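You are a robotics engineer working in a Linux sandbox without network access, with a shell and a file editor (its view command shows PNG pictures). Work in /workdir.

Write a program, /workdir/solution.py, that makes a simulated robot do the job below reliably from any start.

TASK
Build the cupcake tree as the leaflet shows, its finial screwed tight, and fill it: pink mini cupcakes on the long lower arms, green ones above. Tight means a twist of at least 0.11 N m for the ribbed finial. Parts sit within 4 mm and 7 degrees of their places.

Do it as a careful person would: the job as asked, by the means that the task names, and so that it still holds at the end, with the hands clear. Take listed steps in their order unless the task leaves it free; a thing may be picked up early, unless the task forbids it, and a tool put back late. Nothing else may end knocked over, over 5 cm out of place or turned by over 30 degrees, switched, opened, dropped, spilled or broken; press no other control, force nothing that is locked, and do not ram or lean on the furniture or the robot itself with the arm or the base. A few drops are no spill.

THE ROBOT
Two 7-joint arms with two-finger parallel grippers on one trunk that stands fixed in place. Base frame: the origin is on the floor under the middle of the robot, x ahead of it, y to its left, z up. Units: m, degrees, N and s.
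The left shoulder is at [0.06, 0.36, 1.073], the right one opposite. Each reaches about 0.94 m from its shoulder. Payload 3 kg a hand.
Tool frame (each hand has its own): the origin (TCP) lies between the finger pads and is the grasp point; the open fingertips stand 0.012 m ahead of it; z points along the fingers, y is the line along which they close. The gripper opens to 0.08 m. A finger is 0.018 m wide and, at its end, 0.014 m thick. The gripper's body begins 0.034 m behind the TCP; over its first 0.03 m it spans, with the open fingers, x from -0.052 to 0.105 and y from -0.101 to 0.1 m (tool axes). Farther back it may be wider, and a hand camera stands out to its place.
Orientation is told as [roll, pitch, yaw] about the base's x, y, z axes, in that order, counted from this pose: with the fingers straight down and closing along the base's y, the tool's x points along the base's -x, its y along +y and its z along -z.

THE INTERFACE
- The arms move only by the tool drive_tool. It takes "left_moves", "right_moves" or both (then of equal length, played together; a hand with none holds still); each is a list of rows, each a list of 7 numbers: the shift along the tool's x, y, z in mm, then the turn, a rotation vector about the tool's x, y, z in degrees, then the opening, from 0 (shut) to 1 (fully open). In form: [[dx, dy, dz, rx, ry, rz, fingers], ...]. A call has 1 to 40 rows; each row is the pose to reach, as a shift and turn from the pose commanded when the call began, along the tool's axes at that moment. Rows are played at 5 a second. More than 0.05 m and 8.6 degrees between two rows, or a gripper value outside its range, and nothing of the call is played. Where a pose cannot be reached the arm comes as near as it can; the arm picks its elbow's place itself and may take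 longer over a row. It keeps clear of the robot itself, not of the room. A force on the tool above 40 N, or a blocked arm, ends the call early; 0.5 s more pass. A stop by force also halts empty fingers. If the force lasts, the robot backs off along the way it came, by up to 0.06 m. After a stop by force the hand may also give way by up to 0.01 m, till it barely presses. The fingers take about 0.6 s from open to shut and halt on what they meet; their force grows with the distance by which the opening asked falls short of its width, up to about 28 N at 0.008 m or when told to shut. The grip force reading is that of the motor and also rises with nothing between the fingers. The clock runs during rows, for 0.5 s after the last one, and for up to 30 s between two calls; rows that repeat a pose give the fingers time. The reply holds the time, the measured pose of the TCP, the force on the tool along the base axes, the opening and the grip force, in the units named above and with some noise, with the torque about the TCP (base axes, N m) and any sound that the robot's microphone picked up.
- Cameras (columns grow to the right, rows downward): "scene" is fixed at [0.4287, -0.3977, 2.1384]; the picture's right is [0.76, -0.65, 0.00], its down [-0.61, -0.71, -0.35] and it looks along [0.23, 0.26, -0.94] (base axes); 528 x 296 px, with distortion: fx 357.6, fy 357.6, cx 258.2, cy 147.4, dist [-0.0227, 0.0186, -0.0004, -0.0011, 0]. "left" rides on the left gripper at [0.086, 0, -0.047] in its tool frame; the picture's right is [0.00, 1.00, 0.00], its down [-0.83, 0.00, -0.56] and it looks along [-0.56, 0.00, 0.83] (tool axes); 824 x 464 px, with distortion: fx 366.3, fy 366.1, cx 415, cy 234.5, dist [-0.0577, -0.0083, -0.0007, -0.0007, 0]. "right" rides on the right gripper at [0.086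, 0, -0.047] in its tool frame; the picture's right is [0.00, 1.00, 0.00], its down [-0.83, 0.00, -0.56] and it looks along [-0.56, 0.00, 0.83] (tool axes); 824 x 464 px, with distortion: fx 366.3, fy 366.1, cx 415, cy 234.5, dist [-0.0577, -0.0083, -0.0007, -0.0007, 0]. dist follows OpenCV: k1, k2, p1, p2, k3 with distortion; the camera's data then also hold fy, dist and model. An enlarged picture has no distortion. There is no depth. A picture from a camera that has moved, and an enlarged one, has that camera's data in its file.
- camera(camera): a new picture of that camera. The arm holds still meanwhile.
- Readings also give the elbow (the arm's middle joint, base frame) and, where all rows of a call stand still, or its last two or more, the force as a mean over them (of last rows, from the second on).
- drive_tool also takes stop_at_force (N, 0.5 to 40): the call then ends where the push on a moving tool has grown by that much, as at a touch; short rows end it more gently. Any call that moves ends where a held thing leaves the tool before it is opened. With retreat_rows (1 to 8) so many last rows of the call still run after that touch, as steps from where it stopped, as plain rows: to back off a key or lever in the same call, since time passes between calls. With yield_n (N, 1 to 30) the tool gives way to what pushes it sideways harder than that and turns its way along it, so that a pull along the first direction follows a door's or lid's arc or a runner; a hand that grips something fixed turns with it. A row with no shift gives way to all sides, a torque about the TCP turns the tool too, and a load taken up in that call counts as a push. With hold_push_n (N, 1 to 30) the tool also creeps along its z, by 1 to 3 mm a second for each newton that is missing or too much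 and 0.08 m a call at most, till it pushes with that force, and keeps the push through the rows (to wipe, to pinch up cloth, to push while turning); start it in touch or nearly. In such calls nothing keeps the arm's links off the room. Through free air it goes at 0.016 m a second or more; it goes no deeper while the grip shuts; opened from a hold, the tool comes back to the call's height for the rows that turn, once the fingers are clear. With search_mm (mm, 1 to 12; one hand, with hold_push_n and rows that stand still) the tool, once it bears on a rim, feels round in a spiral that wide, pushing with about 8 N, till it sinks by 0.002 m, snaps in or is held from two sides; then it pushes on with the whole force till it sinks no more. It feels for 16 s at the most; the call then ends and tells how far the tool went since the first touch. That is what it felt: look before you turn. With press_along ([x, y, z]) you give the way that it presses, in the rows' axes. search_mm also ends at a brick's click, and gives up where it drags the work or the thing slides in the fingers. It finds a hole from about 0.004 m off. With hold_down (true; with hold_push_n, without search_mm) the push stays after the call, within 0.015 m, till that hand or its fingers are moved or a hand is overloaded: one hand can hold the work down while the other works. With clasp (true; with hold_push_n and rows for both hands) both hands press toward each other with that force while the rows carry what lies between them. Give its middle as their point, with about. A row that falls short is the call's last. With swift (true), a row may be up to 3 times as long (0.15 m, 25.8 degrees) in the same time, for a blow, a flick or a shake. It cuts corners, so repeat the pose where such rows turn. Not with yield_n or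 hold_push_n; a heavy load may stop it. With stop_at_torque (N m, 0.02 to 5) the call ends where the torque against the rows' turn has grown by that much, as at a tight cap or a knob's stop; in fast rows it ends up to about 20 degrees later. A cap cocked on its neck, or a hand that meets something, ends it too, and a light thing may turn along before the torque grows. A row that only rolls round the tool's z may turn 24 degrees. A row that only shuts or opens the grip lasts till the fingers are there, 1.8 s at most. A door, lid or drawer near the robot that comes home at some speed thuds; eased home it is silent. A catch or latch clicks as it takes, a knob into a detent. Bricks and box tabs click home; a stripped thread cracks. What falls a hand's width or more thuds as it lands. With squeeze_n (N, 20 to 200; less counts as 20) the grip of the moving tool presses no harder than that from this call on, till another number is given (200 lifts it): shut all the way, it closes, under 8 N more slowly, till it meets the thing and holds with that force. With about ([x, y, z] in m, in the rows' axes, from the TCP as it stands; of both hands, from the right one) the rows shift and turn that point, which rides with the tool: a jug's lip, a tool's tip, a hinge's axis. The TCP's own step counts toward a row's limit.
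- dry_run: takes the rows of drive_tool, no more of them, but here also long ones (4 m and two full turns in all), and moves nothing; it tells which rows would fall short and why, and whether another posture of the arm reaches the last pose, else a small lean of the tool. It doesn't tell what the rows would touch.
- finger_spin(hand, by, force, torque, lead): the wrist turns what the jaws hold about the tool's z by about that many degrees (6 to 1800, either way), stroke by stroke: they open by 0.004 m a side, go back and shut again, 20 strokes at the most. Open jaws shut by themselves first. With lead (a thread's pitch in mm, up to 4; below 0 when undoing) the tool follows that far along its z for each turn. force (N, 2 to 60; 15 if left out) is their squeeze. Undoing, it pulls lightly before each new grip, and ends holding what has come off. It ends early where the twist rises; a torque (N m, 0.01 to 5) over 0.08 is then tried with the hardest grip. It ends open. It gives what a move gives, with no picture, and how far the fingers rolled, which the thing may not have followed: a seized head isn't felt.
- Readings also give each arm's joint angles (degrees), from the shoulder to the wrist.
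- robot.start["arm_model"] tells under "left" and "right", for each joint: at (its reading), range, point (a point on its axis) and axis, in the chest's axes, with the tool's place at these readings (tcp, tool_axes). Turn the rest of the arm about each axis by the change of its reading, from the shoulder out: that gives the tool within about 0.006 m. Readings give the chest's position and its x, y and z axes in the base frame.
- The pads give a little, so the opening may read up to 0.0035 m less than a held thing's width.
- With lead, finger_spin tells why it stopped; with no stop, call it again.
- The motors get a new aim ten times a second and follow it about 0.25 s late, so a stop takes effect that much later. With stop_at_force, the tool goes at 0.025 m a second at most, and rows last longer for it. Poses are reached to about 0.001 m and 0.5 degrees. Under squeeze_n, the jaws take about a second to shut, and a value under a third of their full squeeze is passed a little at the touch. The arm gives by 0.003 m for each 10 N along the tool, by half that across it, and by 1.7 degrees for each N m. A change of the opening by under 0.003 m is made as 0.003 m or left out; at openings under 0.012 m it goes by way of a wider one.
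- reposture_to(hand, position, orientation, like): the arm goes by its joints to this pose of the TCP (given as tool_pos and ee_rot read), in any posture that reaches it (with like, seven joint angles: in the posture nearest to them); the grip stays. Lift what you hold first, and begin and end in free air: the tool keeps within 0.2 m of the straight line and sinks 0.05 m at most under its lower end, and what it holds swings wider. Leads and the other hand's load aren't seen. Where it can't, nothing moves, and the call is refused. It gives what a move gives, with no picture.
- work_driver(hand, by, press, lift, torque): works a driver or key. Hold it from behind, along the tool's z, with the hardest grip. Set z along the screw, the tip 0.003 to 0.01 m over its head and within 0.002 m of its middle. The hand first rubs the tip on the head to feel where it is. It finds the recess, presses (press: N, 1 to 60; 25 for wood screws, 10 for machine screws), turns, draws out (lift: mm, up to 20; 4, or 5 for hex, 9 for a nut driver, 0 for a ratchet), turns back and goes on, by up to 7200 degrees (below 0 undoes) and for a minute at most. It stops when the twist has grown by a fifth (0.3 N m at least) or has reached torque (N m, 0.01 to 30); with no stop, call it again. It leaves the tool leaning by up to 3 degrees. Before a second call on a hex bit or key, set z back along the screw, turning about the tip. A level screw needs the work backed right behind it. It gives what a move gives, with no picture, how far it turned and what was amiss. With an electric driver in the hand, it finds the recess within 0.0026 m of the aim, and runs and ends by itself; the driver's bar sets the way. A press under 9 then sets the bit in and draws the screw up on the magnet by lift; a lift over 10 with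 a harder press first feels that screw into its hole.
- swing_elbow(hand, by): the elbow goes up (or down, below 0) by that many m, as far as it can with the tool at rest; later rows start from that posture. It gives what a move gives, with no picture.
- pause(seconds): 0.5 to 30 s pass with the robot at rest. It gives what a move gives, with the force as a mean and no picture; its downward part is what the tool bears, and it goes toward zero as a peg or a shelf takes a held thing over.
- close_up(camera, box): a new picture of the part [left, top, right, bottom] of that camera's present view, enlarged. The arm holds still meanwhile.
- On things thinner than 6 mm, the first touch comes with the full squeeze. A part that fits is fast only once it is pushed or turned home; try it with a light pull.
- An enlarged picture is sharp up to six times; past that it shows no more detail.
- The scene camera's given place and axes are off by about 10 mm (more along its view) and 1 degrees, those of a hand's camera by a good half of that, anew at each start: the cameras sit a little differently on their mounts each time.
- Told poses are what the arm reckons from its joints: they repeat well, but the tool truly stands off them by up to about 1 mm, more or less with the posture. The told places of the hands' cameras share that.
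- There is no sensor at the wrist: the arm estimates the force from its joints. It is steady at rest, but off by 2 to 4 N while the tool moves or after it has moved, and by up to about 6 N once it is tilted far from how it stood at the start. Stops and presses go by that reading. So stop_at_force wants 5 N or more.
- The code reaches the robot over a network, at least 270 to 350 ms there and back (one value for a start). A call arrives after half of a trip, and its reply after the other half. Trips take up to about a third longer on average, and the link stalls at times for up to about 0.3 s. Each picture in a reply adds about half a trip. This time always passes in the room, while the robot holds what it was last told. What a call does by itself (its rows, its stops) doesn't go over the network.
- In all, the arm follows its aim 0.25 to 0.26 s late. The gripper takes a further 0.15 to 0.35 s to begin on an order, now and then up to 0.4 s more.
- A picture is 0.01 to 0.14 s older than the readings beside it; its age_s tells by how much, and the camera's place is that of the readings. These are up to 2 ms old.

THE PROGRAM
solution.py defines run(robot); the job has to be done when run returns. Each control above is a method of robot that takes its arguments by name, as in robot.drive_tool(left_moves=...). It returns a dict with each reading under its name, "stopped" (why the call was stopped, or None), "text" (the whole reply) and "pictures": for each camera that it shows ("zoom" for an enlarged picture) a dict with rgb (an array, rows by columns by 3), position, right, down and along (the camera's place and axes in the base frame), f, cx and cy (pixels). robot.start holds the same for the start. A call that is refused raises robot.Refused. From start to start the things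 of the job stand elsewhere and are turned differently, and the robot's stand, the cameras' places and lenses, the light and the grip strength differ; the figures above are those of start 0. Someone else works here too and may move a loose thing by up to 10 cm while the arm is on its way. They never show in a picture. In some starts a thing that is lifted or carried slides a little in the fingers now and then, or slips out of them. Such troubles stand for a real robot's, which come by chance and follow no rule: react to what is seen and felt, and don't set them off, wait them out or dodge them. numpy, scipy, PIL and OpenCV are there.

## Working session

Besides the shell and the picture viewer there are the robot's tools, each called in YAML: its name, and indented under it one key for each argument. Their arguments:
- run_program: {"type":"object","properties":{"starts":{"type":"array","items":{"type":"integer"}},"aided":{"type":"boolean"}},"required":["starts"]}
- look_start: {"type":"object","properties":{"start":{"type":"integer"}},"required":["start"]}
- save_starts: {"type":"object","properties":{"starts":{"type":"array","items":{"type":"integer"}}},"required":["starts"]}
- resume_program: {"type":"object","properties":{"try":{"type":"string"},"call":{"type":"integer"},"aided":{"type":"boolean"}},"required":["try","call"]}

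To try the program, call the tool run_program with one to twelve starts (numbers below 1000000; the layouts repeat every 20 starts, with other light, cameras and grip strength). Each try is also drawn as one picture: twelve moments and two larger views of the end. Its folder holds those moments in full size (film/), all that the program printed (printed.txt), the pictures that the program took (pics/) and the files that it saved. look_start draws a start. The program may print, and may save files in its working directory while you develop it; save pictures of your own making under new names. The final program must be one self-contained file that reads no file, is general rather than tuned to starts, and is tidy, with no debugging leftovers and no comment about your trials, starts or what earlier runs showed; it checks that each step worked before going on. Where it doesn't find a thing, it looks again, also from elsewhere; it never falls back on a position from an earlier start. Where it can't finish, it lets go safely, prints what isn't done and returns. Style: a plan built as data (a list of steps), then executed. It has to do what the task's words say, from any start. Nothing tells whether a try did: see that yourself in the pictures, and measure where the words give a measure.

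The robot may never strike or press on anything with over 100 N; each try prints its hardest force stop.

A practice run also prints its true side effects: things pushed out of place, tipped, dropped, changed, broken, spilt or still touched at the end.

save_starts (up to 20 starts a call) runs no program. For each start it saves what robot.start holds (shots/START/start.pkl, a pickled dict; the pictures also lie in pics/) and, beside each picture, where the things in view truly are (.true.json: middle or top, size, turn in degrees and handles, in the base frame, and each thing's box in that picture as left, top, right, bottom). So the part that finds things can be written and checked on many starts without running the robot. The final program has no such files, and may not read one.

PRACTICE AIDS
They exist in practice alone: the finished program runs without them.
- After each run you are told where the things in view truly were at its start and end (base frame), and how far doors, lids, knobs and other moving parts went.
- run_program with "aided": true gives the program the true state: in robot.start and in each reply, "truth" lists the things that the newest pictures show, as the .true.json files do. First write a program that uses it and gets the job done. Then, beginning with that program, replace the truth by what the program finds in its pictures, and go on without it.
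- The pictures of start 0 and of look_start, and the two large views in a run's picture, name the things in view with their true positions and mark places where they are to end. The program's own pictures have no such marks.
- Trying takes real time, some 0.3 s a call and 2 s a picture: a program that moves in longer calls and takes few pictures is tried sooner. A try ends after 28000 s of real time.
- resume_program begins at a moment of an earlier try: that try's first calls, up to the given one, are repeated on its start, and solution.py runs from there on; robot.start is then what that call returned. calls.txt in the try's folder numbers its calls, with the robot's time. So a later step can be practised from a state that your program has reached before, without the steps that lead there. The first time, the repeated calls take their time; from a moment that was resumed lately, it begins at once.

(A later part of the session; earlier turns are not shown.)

```bash
cd /workdir; sed -n '/Note tumbled/,/== upper hub/p' runs/058_start3/log.txt | grep -v "truth new\|BAD\|drive_tool F\|holds w" | cut -c1-150 | head -60; echo;  sed -n '/Note slip #313/,$p' runs/058_start8/log.txt | grep -v "truth new\|BAD" | cut -c1-190 | head -24; ls runs/058_start8/3[2-9]*.jpg | tr '\n' ' ' | sed 's#runs/058_start##g'
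```

```text
Note tumbled #150 [791. 170. 878.] -76 [('long ', [0.706, 0.235, 0.771], 19.0, 33)]
Setback: injected
  survey floor 0.7506 16 [('hub', 742, -191, 750, 30), ('pin', 655, -273, 750, 131), ('pin', 655, -349, 751, 170), ('pin', 655, -422, 750, 48), ('gre'
  find_fallen [(array([743., 244., 775.]), np.float64(25.0))]
  #178 long arm e0.52 c1.00 moved [ 3.2  1.7  0.4  7.   7.3 -0.7] err [-1.01  2.17  3.78] yaw -6.1 (true tilt 33) 
== long arms call 177 t 381
  pick left long arm [661.67 222.81 805.53] yaw -164 lean 0
  #180 long arm e0.85 c0.61 moved [  1.8  -3.   -6.4   1.  -10.7   1.1] err [ -1.32  -1.16 -10.45] yaw -2.5 (true tilt 33) 
  #181 long arm e0.81 c0.61 moved [-0.  -0.7 -2.4  7.2 13.1 -0.2] err [-3.12 -0.4  -3.09] yaw -5.1 (true tilt 33) 
  #184 feel 8 N False off [ 0.26  0.51 -0.09] F [-0.4  1.5  1. ] J7 -131 model -151
  #188 long arm held e0.82 c0.95 moved [-0.4  0.4  3.2 -0.   3.4 -0.1] err [1.02 0.71 0.21] yaw -0.3 (true tilt 13) 
  #191 feel 6 N True off [0.19 2.25 8.66] F [1.2 2.3 0.8] J7 -70 model -77
== long arms call 193 t 429
  #195 hub e0.74 c0.96 moved [ 2.9 -0.5 -0.1 -0.2  1.6  0. ] err [ 0.84  0.25 -0.05] yaw 0.1 (true tilt 2) 
  pick left long arm [829.53 164.4  773.43] yaw -90 lean 0
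  #197 long arm e0.95 c1.00 moved [ 0.5 -0.4  1.9  0.2 -0.7 -0.3] err [ 0.62  1.   -0.13] yaw -0.4 (true tilt 15) 
  #200 feel 8 N False off [ 0.23 -0.16 -0.6 ] F [-0.5 -0.4  1.3] J7 -70 model -79
  #203 long arm held e0.87 c1.00 moved [ 0.2  0.8  0.4 -1.   0.1  0.3] err [0.89 0.62 0.12] yaw -0.4 (true tilt 15) 
  #205 long arm held e0.89 c1.00 moved [ 0.2  0.6  0.4 -1.1  0.2  0.1] err [0.7  1.2  0.82] yaw -0.5 (true tilt 3) 
  #207 feel 6 N True off [0.57 0.08 8.02] F [1.4 1.3 0.8] J7 -55 model -71
  #210 long arm e0.96 c1.00 moved [ 2.8  1.3 -3.3 -0.9  1.4 -0.3] err [1.25 1.3  0.2 ] yaw -0.2 (true tilt 2) 
== long arms call 209 t 456
  #213 hub e0.68 c0.92 moved [-2.6  0.8  0.2 -0.2 -1.7 -0.2] err [1.15 0.65 0.17] yaw -0.1 (true tilt 0) 
  pick left long arm [654.75 321.85 779.9 ] yaw -180 lean -5
  #216 long arm e0.95 c1.00 moved [ 0.8  0.5  0.6  0.2 -0.   0. ] err [0.6  0.54 0.88] yaw 0.1 (true tilt 0) 
  #219 feel 8 N False off [-0.23 -0.88  0.42] F [ 0.   0.8 -0.1] J7 -143 model -176
  #222 long arm held e0.84 c1.00 moved [ 0.5  0.9  0.4 -0.2 -0.2 -0.2] err [ 0.48  0.47 -0.13] yaw -0.1 (true tilt 0) 
  #226 ['heard: thud']
Note tumbled #229 [839. 286. 879.] 76 [('long ', [0.829, 0.252, 0.758], 11.0, 24)]
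Setback: injected
  survey floor 0.7506 16 [('hub', 742, -191, 750, 30), ('pin', 655, -273, 750, 131), ('pin', 655, -349, 751, 170), ('pin', 655, -422, 750, 48), ('gre'
  find_fallen [(array([865., 253., 775.]), np.float64(8.0))]
  #252 long arm e0.83 c0.96 moved [ 5.6 -1.5 -3.6 16.9  6.4 -0.7] err [0.95 1.69 1.02] yaw -6.9 (true tilt 24) 
  #253 long arm e0.86 c0.96 moved [ 0.  -3.7 -0.5 13.1 -0.  -0.1] err [0.97 1.76 0.98] yaw -7.0 (true tilt 24) 
== long arms call 251 t 550
  pick left long arm [777.95 243.96 774.05] yaw -173 lean 5
  #256 long arm e0.94 c0.66 moved [-0.7 -3.6 -1.3 12.5 -0.2  1.5] err [ 0.16  0.72 -0.02] yaw -5.3 (true tilt 24) 
  #261 feel 8 N False off [-0.79 -0.18  0.41] F [ 1.8  0.4 -0.8] J7 -144 model -162
  #265 long arm held e0.92 c0.95 moved [-0.1 -0.1  0.8  0.2 -0.6 -0.2] err [1.1  1.07 0.15] yaw 0.5 (true tilt 17) 
  #269 feel 6 N True off [0.19 3.18 8.75] F [ 1.  -0.2  0.3] J7 -72 model -84
== long arms call 271 t 602
  #274 hub e0.72 c0.92 moved [-0.1  0.2 -0.2 -0.1 -0.2 -0.1] err [ 1.29  0.67 -0.08] yaw -0.2 (true tilt 0) 
  pick left long arm [829.53 264.4  773.43] yaw -90 lean -5
  #277 long arm e1.00 c1.00 moved [ 0.8 -0.   1.7  0.1 -0.8  0.1] err [ 0.56  1.19 -0.55] yaw 0.1 (true tilt 15) 
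  #281 feel 8 N False off [-0.15  0.78  0.83] F [0.1 0.9 1.4] J7 -80 model -86
  #284 long arm held e0.77 c1.00 moved [ 0.4 -0.1  0.8  0.3 -0.3  0. ] err [0.75 0.69 0.58] yaw 0.3 (true tilt 16) 
  #287 long arm held e0.82 c1.00 moved [ 0.4 -0.2  0.7  0.3 -0.3  0. ] err [1.05 1.09 0.51] yaw 0.1 (true tilt 1) 
  #289 feel 6 N True off [0.32 0.2  8.22] F [0.7 0.2 0.6] J7 76 model 58
  #292 long arm e0.91 c1.00 moved [ 1.   0.1 -1.6 -0.4  1.3  0.1] err [ 0.93  1.21 -0.06] yaw -0.1 (true tilt 1) 
== upper hub call 291 t 644

Note slip #313 2 [('short', [0.729, 0.26, 0.762], -173.0, 53)]
Setback: injected
  #313 holds_load False
  survey floor 0.7509 17 [('pin', 655, -273, 751, -87), ('pin', 655, -422, 751, -171), ('pin', 656, -349, 751, 62), ('gre', 729, -422, 750, -8), ('gre', 732, -274, 750, -19), ('gre', 733, -3
  #323 short arm e0.74 c1.00 moved [ -4.2   9.5  -3.4 -35.2  -0.9   3.2] err [ 1.06 -0.28  0.56] yaw 8.8 (true tilt 53) 
== short arms call 322 t 678
  pick left short arm [765.01 261.1  766.1 ] yaw 10 lean 20
  #325 short arm e0.86 c1.00 moved [  0.6   9.   -2.9 -34.9  -0.2  -0.9] err [ 0.55 -0.25  0.44] yaw 7.4 (true tilt 53) 
  #329 feel 8 N False off [-0.18  0.2  -1.34] F [0.4 1.  0.7] J7 36 model 18
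Setback: the left hand did not get hold of the short arm
  survey floor 0.7509 17 [('pin', 655, -273, 751, -87), ('pin', 655, -422, 751, -171), ('pin', 656, -349, 751, 62), ('gre', 729, -422, 750, -8), ('gre', 732, -274, 750, -19), ('gre', 733, -3
  #339 short arm e0.75 c0.96 moved [ -1.5   9.1  -3.  -36.2  -0.4  -0.6] err [ 0.87 -0.58  0.8 ] yaw 7.6 (true tilt 54) 
== short arms call 338 t 719
  pick left short arm [765.92 261.22 765.47] yaw 8 lean 20
  #341 short arm e0.88 c1.00 moved [  0.3   9.4  -3.2 -35.8  -0.   -0.5] err [ 0.59 -0.51  0.63] yaw 6.9 (true tilt 54) 
  #345 feel 8 N False off [ 0.16 -0.13 -0.78] F [ 0.  -0.8  0.8] J7 34 model 16
Setback: the left hand did not get hold of the short arm
  survey floor 0.7509 17 [('pin', 655, -273, 751, -87), ('pin', 655, -422, 751, -171), ('pin', 656, -349, 751, 62), ('gre', 729, -422, 750, -8), ('gre', 732, -274, 750, -19), ('gre', 733, -3
  #355 short arm e0.73 c0.92 moved [ -0.5   9.5  -3.1 -36.8   0.   -0.9] err [ 0.19 -0.32 -0.14] yaw 6.8 (true tilt 55) 
== short arms call 354 t 760
  pick left short arm [766.3  260.77 764.97] yaw 7 lean 20
  #357 short arm e0.88 c1.00 moved [  0.4   9.5  -3.3 -36.5  -0.   -0.5] err [-0.14 -0.21 -0.31] yaw 6.1 (true tilt 55) 
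  #361 feel 8 N False off [ 0.09  0.29 -0.59] F [-0.9 -0.8  0.5] J7 31 model 15
Setback: the left hand did not get hold of the short arm
8/323_short.jpg 8/325_short.jpg 8/339_short.jpg 8/341_short.jpg 8/355_short.jpg 8/357_short.jpg 8/371_short.jpg 8/373_short.jpg 
```

```bash
cd /workdir; sed -n '/Note tumbled #257/,/Note slip #313/p' runs/058_start8/log.txt | grep -v "truth new\|BAD" | cut -c1-170 | tail -14; grep -n "329\|330" runs/058_start8/calls.txt | head; python3 - <<'E'
import cv2,numpy as np,glob
def L(f): return cv2.resize(cv2.imread(f),(824,464))
p8=sorted(glob.glob('runs/058_start8/pics/*_left.png'))
cv2.imwrite('/tmp/m.png',np.vstack([np.hstack([L('runs/058_start8/323_short.jpg'),L('runs/058_start8/325_short.jpg')]),np.hstack([L(p8[-2]),L(p8[-1])])]))
E
```

```text
  pick left short arm [655.13 159.76 780.32] yaw 179 lean -5
  #289 short arm e0.97 c1.00 moved [ 0.6  0.8  0.3  0.1 -0.   0.7] err [0.69 0.03 0.91] yaw 0.1 (true tilt 0) 
  #292 feel 8 N False off [-0.43 -0.28 -0.18] F [-0.4  0.2  0.4] J7 -128 model -161
  holds w 0.0072 f 22.4 J [ -36.   63.   70.   98.  -60.   71. -129.]
  #295 short arm held e0.79 c1.00 moved [-0.2 -0.5  0.5 -0.1 -0.4  0.1] err [1.21 0.4  0.85] yaw -0.8 (true tilt 0) 
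  #298 short arm held e0.76 c1.00 moved [-0.2 -0.5  0.5 -0.2 -0.4  0.1] err [-0.09  0.87  0.75] yaw 0.1 (true tilt 1) 
  #301 drive_tool F [0.2, 0.7, 1.8] w 0.0072 stopped in row 2 (left hand): the force on the tool changed by as much as was asked; the commanded pose now li
  #301 feel 6 N True off [-0.28 -0.08  9.59] F [0.2 0.7 1.8] J7 13 model -3
  #304 short arm e0.89 c1.00 moved [ 0.7 -0.9 -0.3 -0.3  0.8 -1.6] err [-0.23  0.38 -0.03] yaw -0.7 (true tilt 1) 
== short arms call 303 t 632
  pick left short arm [762.78 258.13 765.89] yaw -174 lean -25
  #306 short arm e0.70 c0.92 moved [  0.9   9.2  -2.8 -34.8  -0.6  -0.5] err [-0.29 -0.4   0.36] yaw 7.3 (true tilt 52) 
  #309 feel 8 N False off [0.24 0.12 0.12] F [-0.1 -0.7  0.6] J7 -144 model -165
Note slip #313 2 [('short', [0.729, 0.26, 0.762], -173.0, 53)]
155:155 330.9 s drive_tool
329:329 700.8 s drive_tool
330:330 702.5 s drive_tool
```

View /tmp/m.png

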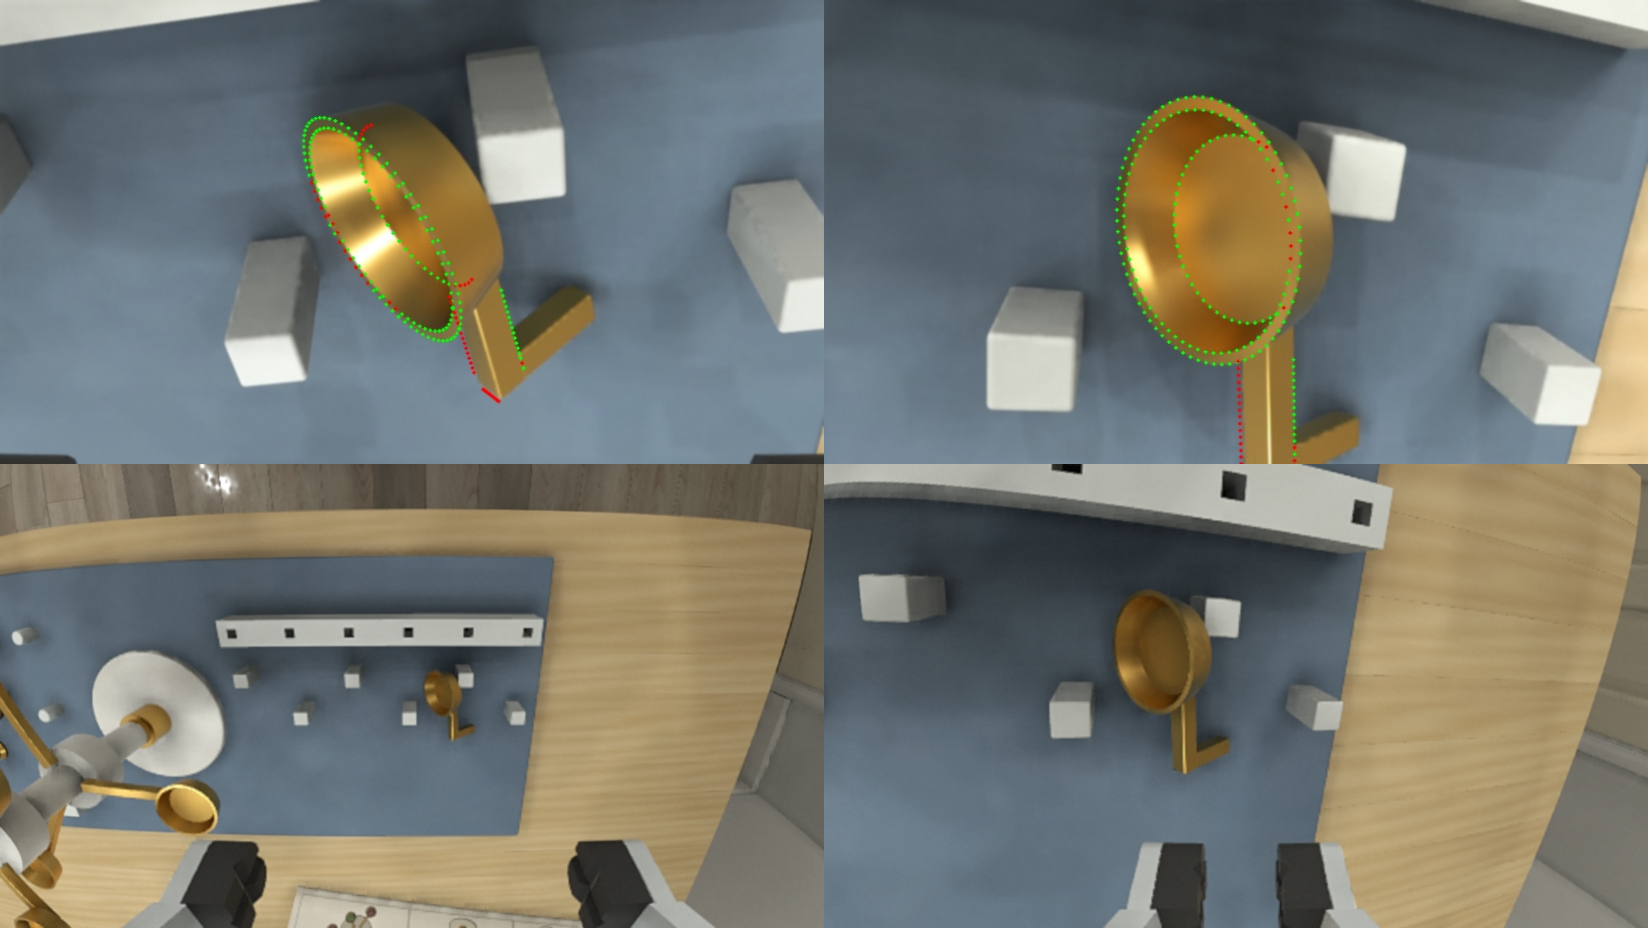

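```bash
cd /workdir; wc -l src/*; grep -n "STEEPEST_BANK" -r src; ls dev | head -80
```

```text
  405 src/a_shapes.py
  334 src/b_vision.py
  189 src/c_hand.py
  330 src/d_room.py
  402 src/e_job.py
 1660 total
src/a_shapes.py:236:        if self.rolls or not self.tilts or abs(bank(pose)) > STEEPEST_BANK:
src/a_shapes.py:263:STEEPEST_BANK = 58  # of an arm that is still gripped by its bar
__pycache__
after.py
askew.py
base.py
bot.py
build.py
c1.py
c2.py
c3.py
c4.py
col.py
drop.py
e1.py
ed.py
exp1.py
exp2.py
exp3.py
exp4.py
geo.py
grid.py
harness.py
inj.sh
inject.py
lib.py
mixed.py
mont.py
slip.py
t1.py
t10.py
t11.py
t12.py
t13.py
t14.py
t15.py
t16.py
t17.py
t18.py
t19.py
t2.py
t20.py
t21.py
t22.py
t23.py
t24.py
t25.py
t26.py
t27.py
t28.py
t29.py
t3.py
t30.py
t31.py
t32.py
t33.py
t34.py
t35.py
t36.py
t37.py
t38.py
t39.py
t4.py
t40.py
t41.py
t42.py
t43.py
t44.py
t45.py
t46.py
t47.py
t48.py
t49.py
t5.py
t50.py
t51.py
t52.py
t53.py
t54.py
t6.py
t7.py
t8.py
```

```bash
cd /workdir; cat src/d_room.py
```

```text
# ---------------------------------------------------------------- room to move

# The hand as boxes in mm, from (x, |y|, z) to (x, |y|, z); the fingers' y counts from their pads.
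BODY = np.array([[(-28, -103, 34), (28, 103, 150)], [(28, -20, 45), (54, 20, 90)],
                 [(-118, -20, 44), (-28, 20, 90)]]) * MM
NECK_RADIUS, NECK_START = 0.046, 0.09
FINGERS = np.array([[(-9, 0, -10), (9, 14, 12)], [(-11, 6, 15), (11, 27, 34)]]) * MM
BODY_CORNERS = np.vstack([block(*box.T) for box in BODY])
FINGERTIPS = block((-9, 9), (-20, 20), [-12]) * MM
FINGER_ALLOWANCE = 0.008  # the fingers may pass up to this much closer than the body
HOLDER_HEIGHT = 0.035     # of the racks and blocks on the mat
TIGHT, AMPLE = 0.004, 0.014
SEEN_HOME, SEEN_LEVEL = 0.006, 7 * DEGREE  # how near its seat a part must be seen
# Where the foot may go: the grid's spacing, how far, by which turns, and how reluctantly
SITE_SEARCHES = [(0.011, 0.046, range(-24, 25, 4), 0), (0.018, 0.15, range(-30, 30, 6), 2.5)]


def clearance(poses, opening, cloud, floor):
    """For each pose of a hand, its gap to the cloud of points and to the holders on the mat."""
    gaps = carried(poses, BODY_CORNERS)[..., 2].min(-1) - floor - HOLDER_HEIGHT
    low, high = poses[:, :3, 3].min(0), poses[:, :3, 3].max(0)
    cloud = cloud[((cloud > low - (0.16, 0.16, 0.035)) & (cloud < high + (0.16, 0.16, 1))).all(1)]
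    if len(cloud):
        local = ((cloud - poses[:, None, :3, 3]) @ poses[:, :3, :3]).astype(np.float32).T
        local[1] = abs(local[1])
        beside, below = np.hypot(local[0], local[1]) - NECK_RADIUS, NECK_START - local[2]
        gaps = np.minimum(gaps, np.where(below > 0, np.hypot(np.maximum(beside, 0), below), beside).min(0))
        for boxes, allowance in ((BODY, 0), (FINGERS + (0, opening / 2, 0), FINGER_ALLOWANCE)):
            for first, last in boxes.astype(np.float32)[..., None, None]:
                beyond = np.maximum(first - local, local - last)
                distance = (np.sqrt((np.maximum(beyond, 0) ** 2).sum(0)) + np.minimum(beyond.max(0), 0)).min(0)
                gaps = np.minimum(gaps, distance + np.clip(3 * distance, 0, allowance))
    return gaps


class Move(NamedTuple):
    margin: float
    hand: Hand
    part: Part
    seat: int
    turn: np.ndarray  # to the like-shaped pose of the part that goes onto the seat
    grip: np.ndarray  # the hand's pose in that frame


class Room:
    """The mat's height and the parts, as far as they are known."""

    def __init__(self, floor=None, parts=()):
        self.floor, self.parts = floor, list(parts)
        self.holders = np.zeros((0, 3))

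    def cloud(self, without=None):
        return np.vstack([self.holders] + [part.points for part in self.parts if part is not without])

    def low(self):
        """The room for work close over the bare mat."""
        low = copy(self)
        low.floor -= HOLDER_HEIGHT - 0.005
        return low

    def open_spots(self, kit, part):
        """Places on the mat where the part could be put down, the best first."""
        marks = np.array([other.mark[:2] for other in kit.parts])
        spots = block(*(np.arange(first, last, 0.025) for first, last in zip(marks.min(0), marks.max(0))), [self.floor])
        openness = cKDTree(self.cloud(part)[:, :2]).query(spots[:, :2])[0]
        costs = 0.15 * norm(spots - part.mark, axis=1) + abs(spots) @ (0.2, 0.05, 0) - np.minimum(openness, 0.11)
        order = np.argsort(costs)
        return spots[order[openness[order] > 0.048][:24]]

    def open_sites(self, kit, part):
        """The poses in which the part could stand on the open spots, the best first."""
        kind, around = part.kind, cKDTree(self.cloud(part)[:, :2])
        sites = [kind.stood(frame(*spot, turn) @ frame(x=-kind.mark[0] / 2), self.floor)
                 for spot in self.open_spots(kit, part)[:10] for turn in range(0, 360, 360 if kind.rolls else 45)]
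        return [site for site in sites if around.query(carried(site, kind.hull)[:, :2])[0].min() > 0.02]

    def loose(self, kind):
        return [part for part in self.parts if part.kind is kind and not part.seat]

    def placed(self, name):
        return sorted((part for part in self.parts if part.seat and part.seat[0] == name), key=lambda part: part.seat)

    def seats(self, step):
        """The step's seats, each as its base and its pose."""
        return [(base, base.pose @ seat) for base in self.placed(step.base) for seat in step.seats]

    def empty_seats(self, step):
        taken = [part.seat[1] for part in self.placed(step.name)]
        return [number for number in range(len(self.seats(step))) if number not in taken]

    def perched(self, step):
        """The loose parts that lie on the step's empty seats, each with the seat's number."""
        return [(part, number) for part in self.loose(step.kind) for number in self.empty_seats(step)
                if norm(part.mark - carried(self.seats(step)[number][1], step.kind.mark)) < 0.025]

    def note_seated(self, step):
        """Counts the parts that were last seen in their seats as placed. One that sits askew stays loose."""
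        for part, number in self.perched(step):
            off = part.pose - self.seats(step)[number][1]
            if norm(carried(off, step.kind.mark)) < SEEN_HOME and norm(off[:3, 2]) < SEEN_LEVEL:
                part.seat = step.name, number

    def after(self, step):
        """The room as it will be after that step."""
        moved = self.loose(step.kind)[:len(self.seats(step))]
        return Room(self.floor, [part for part in self.parts if part not in moved]
                    + [Part(step.kind, pose, (step.name, number)) for number, (_, pose) in enumerate(self.seats(step))])

    def after_move(self, step, move):
        return Room(self.floor, [part for part in self.parts if part is not move.part]
                    + [Part(step.kind, self.seats(step)[move.seat][1], (step.name, move.seat))])

    def margin(self, hand, poses, without=None):
        cloud = self.cloud(without)
        return np.min([hand.reach(poses), hand.wrist_gap(poses, cloud),
                       clearance(poses, hand.span, cloud, self.floor)], axis=0)

    def ease(self, hand, part, poses):
        """The margins for taking the part up or putting it down with the hand in these poses."""
        margins = np.min([self.low().margin(hand, raised(poses, height), part) for height in (0, part.kind.hover)], 0)
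        return margins - (carried(poses, FINGERTIPS)[..., 2].min(-1) < self.floor + 0.5 * MM)

    def route(self, hand, end):
        """The rows of the best way there: straight, or else up, across and down."""
        cloud, start = self.cloud(hand.load), hand.aim
        nearby = cKDTree(cloud) if hand.load else None
        bends = [upright(pose) if tilt(pose) > TOPPLED else pose for pose in (start, end)]
        options = [[start, end]] + [
            [start, *(hand.drawn_in(raised(pose, height - pose[2, 3]), 0.008) for pose in bends), end]
            for height in max(start[2, 3], end[2, 3]) + np.arange(0, 0.22, 0.03)]
        rated = []
        for corners in options:
            poses = np.array([start] + [pose for leg in zip(corners, corners[1:]) for pose in hand.glide(*leg, 0.015)])
            gaps = np.min([hand.reach(poses) + AMPLE, hand.wrist_gap(poses, cloud),
                           clearance(poses, hand.span, cloud, self.floor or 0)], axis=0)
            if hand.load:
                points = carried(poses @ inv(hand.grip), hand.load.kind.hull)
                gaps = np.minimum(gaps, nearby.query(points, distance_upper_bound=0.03)[0].min(1) - 0.003)
            if gaps.min() >= min(0.001, gaps[0] - 0.002):
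                rated.append((len(poses) + np.exp((0.016 - gaps) / 0.0025).sum(), corners))
        if not rated:
            raise Trouble(f"there is no free way for the {hand.side} hand")
        _, corners = min(rated, key=lambda rating: rating[0])
        stride = 0.035 if hand.load else 0.045
        return [pose for leg in zip(corners, corners[1:]) for pose in (*hand.glide(*leg, stride), leg[1])]

    def viewpoints(self, hand, part, yaw):
        """Poses on several sides from which the hand sees the part well, the best first."""
        cloud, rated = self.cloud(part) - part.mark, []
        stands = [(pitch, ahead, height) for pitch in (0, -12, -24)
                  for ahead, height in ((0, 0.06), (0.01, 0.09), (0.03, 0.12), (0.05, 0.16), (0.08, 0.22))]
        for turn in (0, 25, -25, 50, -50, 90, -90, 135, -135, 180):
            poses = np.array([frame(*part.mark, yaw + turn, pitch) @ frame(-ahead, 0, height)
                              for pitch, ahead, height in stands])
            sights = unit((poses @ CAMERA)[:, :3, 3] - part.mark)
            along = sights @ cloud.T
            hidden = ((along > 0.015) & ((cloud ** 2).sum(1) - along ** 2 < 0.025 ** 2)).sum(1)
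            costs = np.array(stands) @ (-0.004, 0, 1) + 0.001 * abs(turn) + 0.002 * hidden
            costs[self.margin(hand, poses) < 0.01] = np.inf
            rated.append((costs.min(), poses[costs.argmin()]))
        return [pose for cost, pose in sorted(rated, key=lambda rating: rating[0]) if cost < np.inf]


class Ways:
    """The ways in which the hands can bring these parts to the empty seats of a step."""

    def __init__(self, room, hands, step, parts, grips, known_gaps=None):
        kind, cloud = step.kind, room.cloud()
        self.hands, self.parts, self.kind, self.grips = hands, parts, kind, grips
        self.seats = {number: room.seats(step)[number][1] for number in room.empty_seats(step)}
        self.leans = np.arcsin(grips[:, 2, 0]) / DEGREE
        self.offsets = norm(grips[:, :3, 3] - grips[0, :3, 3], axis=1)  # from the best hold
        self.picks, self.places, self.gaps = {}, {}, known_gaps or {}
        for part in parts:
            stages = raised(part.pose @ grips, np.linspace(0, kind.hover, 3))
            gaps = [clearance(poses, kind.opening, cloud, room.floor) for poses in stages]
            steepness = 0.0002 * np.maximum(tilt(stages[0]) - 16, 0)
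            for hand in hands:
                margins = np.min([*gaps, *hand.reach(stages), hand.wrist_gap(stages[0], cloud)], axis=0)
                self.picks[part, hand] = np.minimum(margins, AMPLE) - steepness - 0.1 * self.offsets
        for number, seat in self.seats.items():
            top = max(step.depth + APPROACH, step.stop + kind.hover)
            stages = raised(seat @ grips, np.linspace(step.stop, top, 3))
            if number not in self.gaps:
                filled = np.r_[cloud, carried(raised(seat, step.stop), kind.hull)]
                self.gaps[number] = [clearance(poses, kind.opening, filled, room.floor) for poses in stages]
            for hand in hands:
                margins = np.min([*self.gaps[number], *hand.reach(stages)], axis=0)
                self.places[number, hand] = np.minimum(margins, AMPLE) - 0.0001 * abs(self.leans)

    def best(self, part, number):
        grips = self.grips
        turns = heading(grips)[:, None] - heading(grips)
        unlike = abs(wrapped(turns, self.kind.symmetry)) + abs(self.leans[:, None] - self.leans) > 0.1
        unlike |= abs(self.offsets[:, None] - self.offsets) > MM
        moves = []
        for hand in self.hands:
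            before, after = (hand.roll(pose @ grips) for pose in (part.pose, self.seats[number]))
            margins = np.minimum(self.picks[part, hand][:, None], self.places[number, hand])
            margins -= unlike + 5e-6 * (abs(before[:, None] - after) + 2 * abs(after))
            pick, place = np.unravel_index(margins.argmax(), margins.shape)
            moves.append(Move(margins.max(), hand, part, number, frame(yaw=turns[pick, place]), grips[place]))
        return max(moves, key=lambda move: move.margin)

    def share_out(self):
        """A move from the kit for each seat, the tightest first."""
        loose = [part for part in self.parts if not part.seat]
        table = {(part, number): self.best(part, number) for part in loose for number in self.seats}
        plans = [sorted((table[pair] for pair in zip(order, self.seats)), key=lambda move: move.margin)
                 for order in permutations(loose, len(self.seats))]
        return max(plans, key=lambda plan: [round(move.margin, 4) for move in plan])


def next_move(room, hands, step, grips):
    """The move to make next. It must not block those that follow.

    A cupcake that no hand can take straight to its seat is handed on by way of another seat.
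    """
    def later(move):
        then = room.after_move(step, move)
        return [other.margin for other in Ways(then, hands, step, then.loose(step.kind), grips).share_out()]

    placed = room.placed(step.name) if step.kind.soft else []
    ways = Ways(room, hands, step, room.loose(step.kind) + placed, grips)
    if room.perched(step):
        return ways.best(*room.perched(step)[0])
    plan = ways.share_out()
    if not step.kind.soft:
        return max(plan, key=lambda move: min([move.margin] + later(move)))
    if plan[-1].margin > TIGHT:
        return next(move for move in plan if move.margin > TIGHT)
    relays = [ways.best(part, plan[0].seat) for part in placed]
    return max(plan[-1:] + relays,
               key=lambda move: min(move.margin, max(later(move))) - MM if move.part.seat else move.margin)


def handy_sites(room, kit, hands, step, move, grips):
    """The open sites from which a hand could make a move for which there is no room now."""
    stand_ins = [Part(step.kind, site) for site in room.open_sites(kit, move.part)]
    low = room.low()
    low.parts = [part for part in room.parts if part is not move.part]
    ways = Ways(low, hands, step, stand_ins, grips)
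    return [part.pose for part in stand_ins if ways.best(part, move.seat).margin > TIGHT]


def plan_shift(room, hands, part, sites, grips):
    """The hand, the grip and the site for moving a part to one of the sites, if there is room."""
    kind, options = part.kind, []
    grips = grips[clearance(grips, kind.opening, kind.hull, floor=-np.inf) > MM]
    dislike = 100 * abs(grips[:, 2, 0]) + 5 * norm(grips[:, :3, 3] - grips[0, :3, 3], axis=1) / MM
    for hand in hands:
        hand.opening = kind.opening
        taking = room.ease(hand, part, part.pose @ grips)
        for rank, site in enumerate(sites):
            margins = np.minimum(taking, room.ease(hand, part, site @ grips))
            turns = abs(wrapped(heading(site @ grips) - hand.bearing(site)))
            scores = np.where(margins > 0, np.minimum(margins, 0.03) - 2e-5 * (dislike + turns + rank), -np.inf)
            options += [(scores.max(), hand, grips[scores.argmax()], site)] if margins.max() > 0 else []
    return max(options, key=lambda option: option[0])[1:] if options else None


def plan_righting(room, kit, hands, part):
    """The hand, the grip and the free site on the mat for standing up a part, if there is room.

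    The hand leans one way to take the part and the other way to put it down.
    """
    kind, spots = part.kind, room.open_spots(kit, part)
    around, middle = cKDTree(room.cloud(part)[:, :2]), frame(x=-kind.mark[0] / 2)

    def ease(hand, poses, steep):
        return np.minimum(room.ease(hand, part, poses), AMPLE) - 0.0002 * np.maximum(tilt(poses) - steep, 0)

    level = np.arctan2(-part.pose[2, 1], -part.pose[2, 0]) / DEGREE  # the spin with which the jaws are level
    spins = (level, level + 15, level - 15) if kind.rolls else (90, -90)
    for spin, tipped in product(spins, kind.righting.tilts if len(spots) else []):
        options, attitude = [], frame(pitch=tipped) @ frame(yaw=-spin) @ middle
        height = 0.002 - carried(attitude, kind.hull)[:, 2].min()
        for hand in hands:
            hand.opening = kind.opening
            sites = np.array([frame(*spot + height * UP, hand.bearing(frame(*spot)) + aside) @ attitude
                              for spot in spots for aside in (60, -60, 90, -90, 120, -120, 30, -30, 0)])
            costs = 1e-5 * np.arange(len(sites)) + (around.query(carried(sites, kind.hull)[..., :2])[0].min(1) < 0.02)
            for turn, lean in product((0, 180), range(-10, 51, 6)):
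                grip = frame(*kind.righting.point, spin, -lean - tipped) @ frame(z=kind.righting.setback, yaw=turn)
                taking, = ease(hand, part.pose @ grip[None], steep=25)
                if taking > 0:
                    scores = np.minimum(taking, ease(hand, sites @ grip, steep=40)) - costs
                    options.append((scores.max(), hand, grip, sites[scores.argmax()]))
        if any(score > 0 for score, *_ in options):
            return max(options, key=lambda option: option[0])[1:]
    return None


def choose_site(room, hands, foot):
    """Rehearses the plan with the foot shifted and turned a little, for the most room in all its steps.

    Gives the like-shaped pose of the foot from which the tree counts, and that pose at the best site.
    """
    known_gaps = {}

    def crowding(site, total, bound):
        rooms = [Room(room.floor, [part for part in room.parts if part is not foot] + [Part(FOOT, site, ("foot", 0))])]
        for step in PLAN[1:-1]:
            rooms.append(rooms[-1].after(step))
        for step, then in reversed(list(zip(PLAN[1:], rooms))):
            parts = [] if step.kind.soft else then.loose(step.kind)
            ways = Ways(then, hands, step, parts, step.kind.grips, known_gaps.get(step.name))
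            known_gaps[step.name] = ways.gaps
            margins = ([move.margin for move in ways.share_out()] if parts else
                       [max(ways.places[number, hand].max() for hand in hands) for number in ways.seats])
            total += np.exp(-np.array(margins) / 0.003).sum()
            if total > bound:
                break
        return total

    neighbours = cKDTree(room.cloud(foot)[:, :2])
    best = np.inf, None, None
    for spacing, radius, turns, penalty in SITE_SEARCHES:
        for shift in sorted(block(*[np.arange(-8, 9) * spacing] * 2, [0]), key=norm):
            cost = penalty + norm(shift)
            if norm(shift) > radius or (shift.any() and neighbours.query((foot.mark + shift)[:2])[0] < 0.09):
                continue
            for count, turn in product((0, 60), turns):
                if cost < best[0]:
                    start = foot.pose @ frame(yaw=count)
                    site = frame(*shift) @ start @ frame(yaw=turn)
                    best = min(best, (crowding(site, cost, best[0]), start, site), key=lambda option: option[0])
    return best[1:]
```

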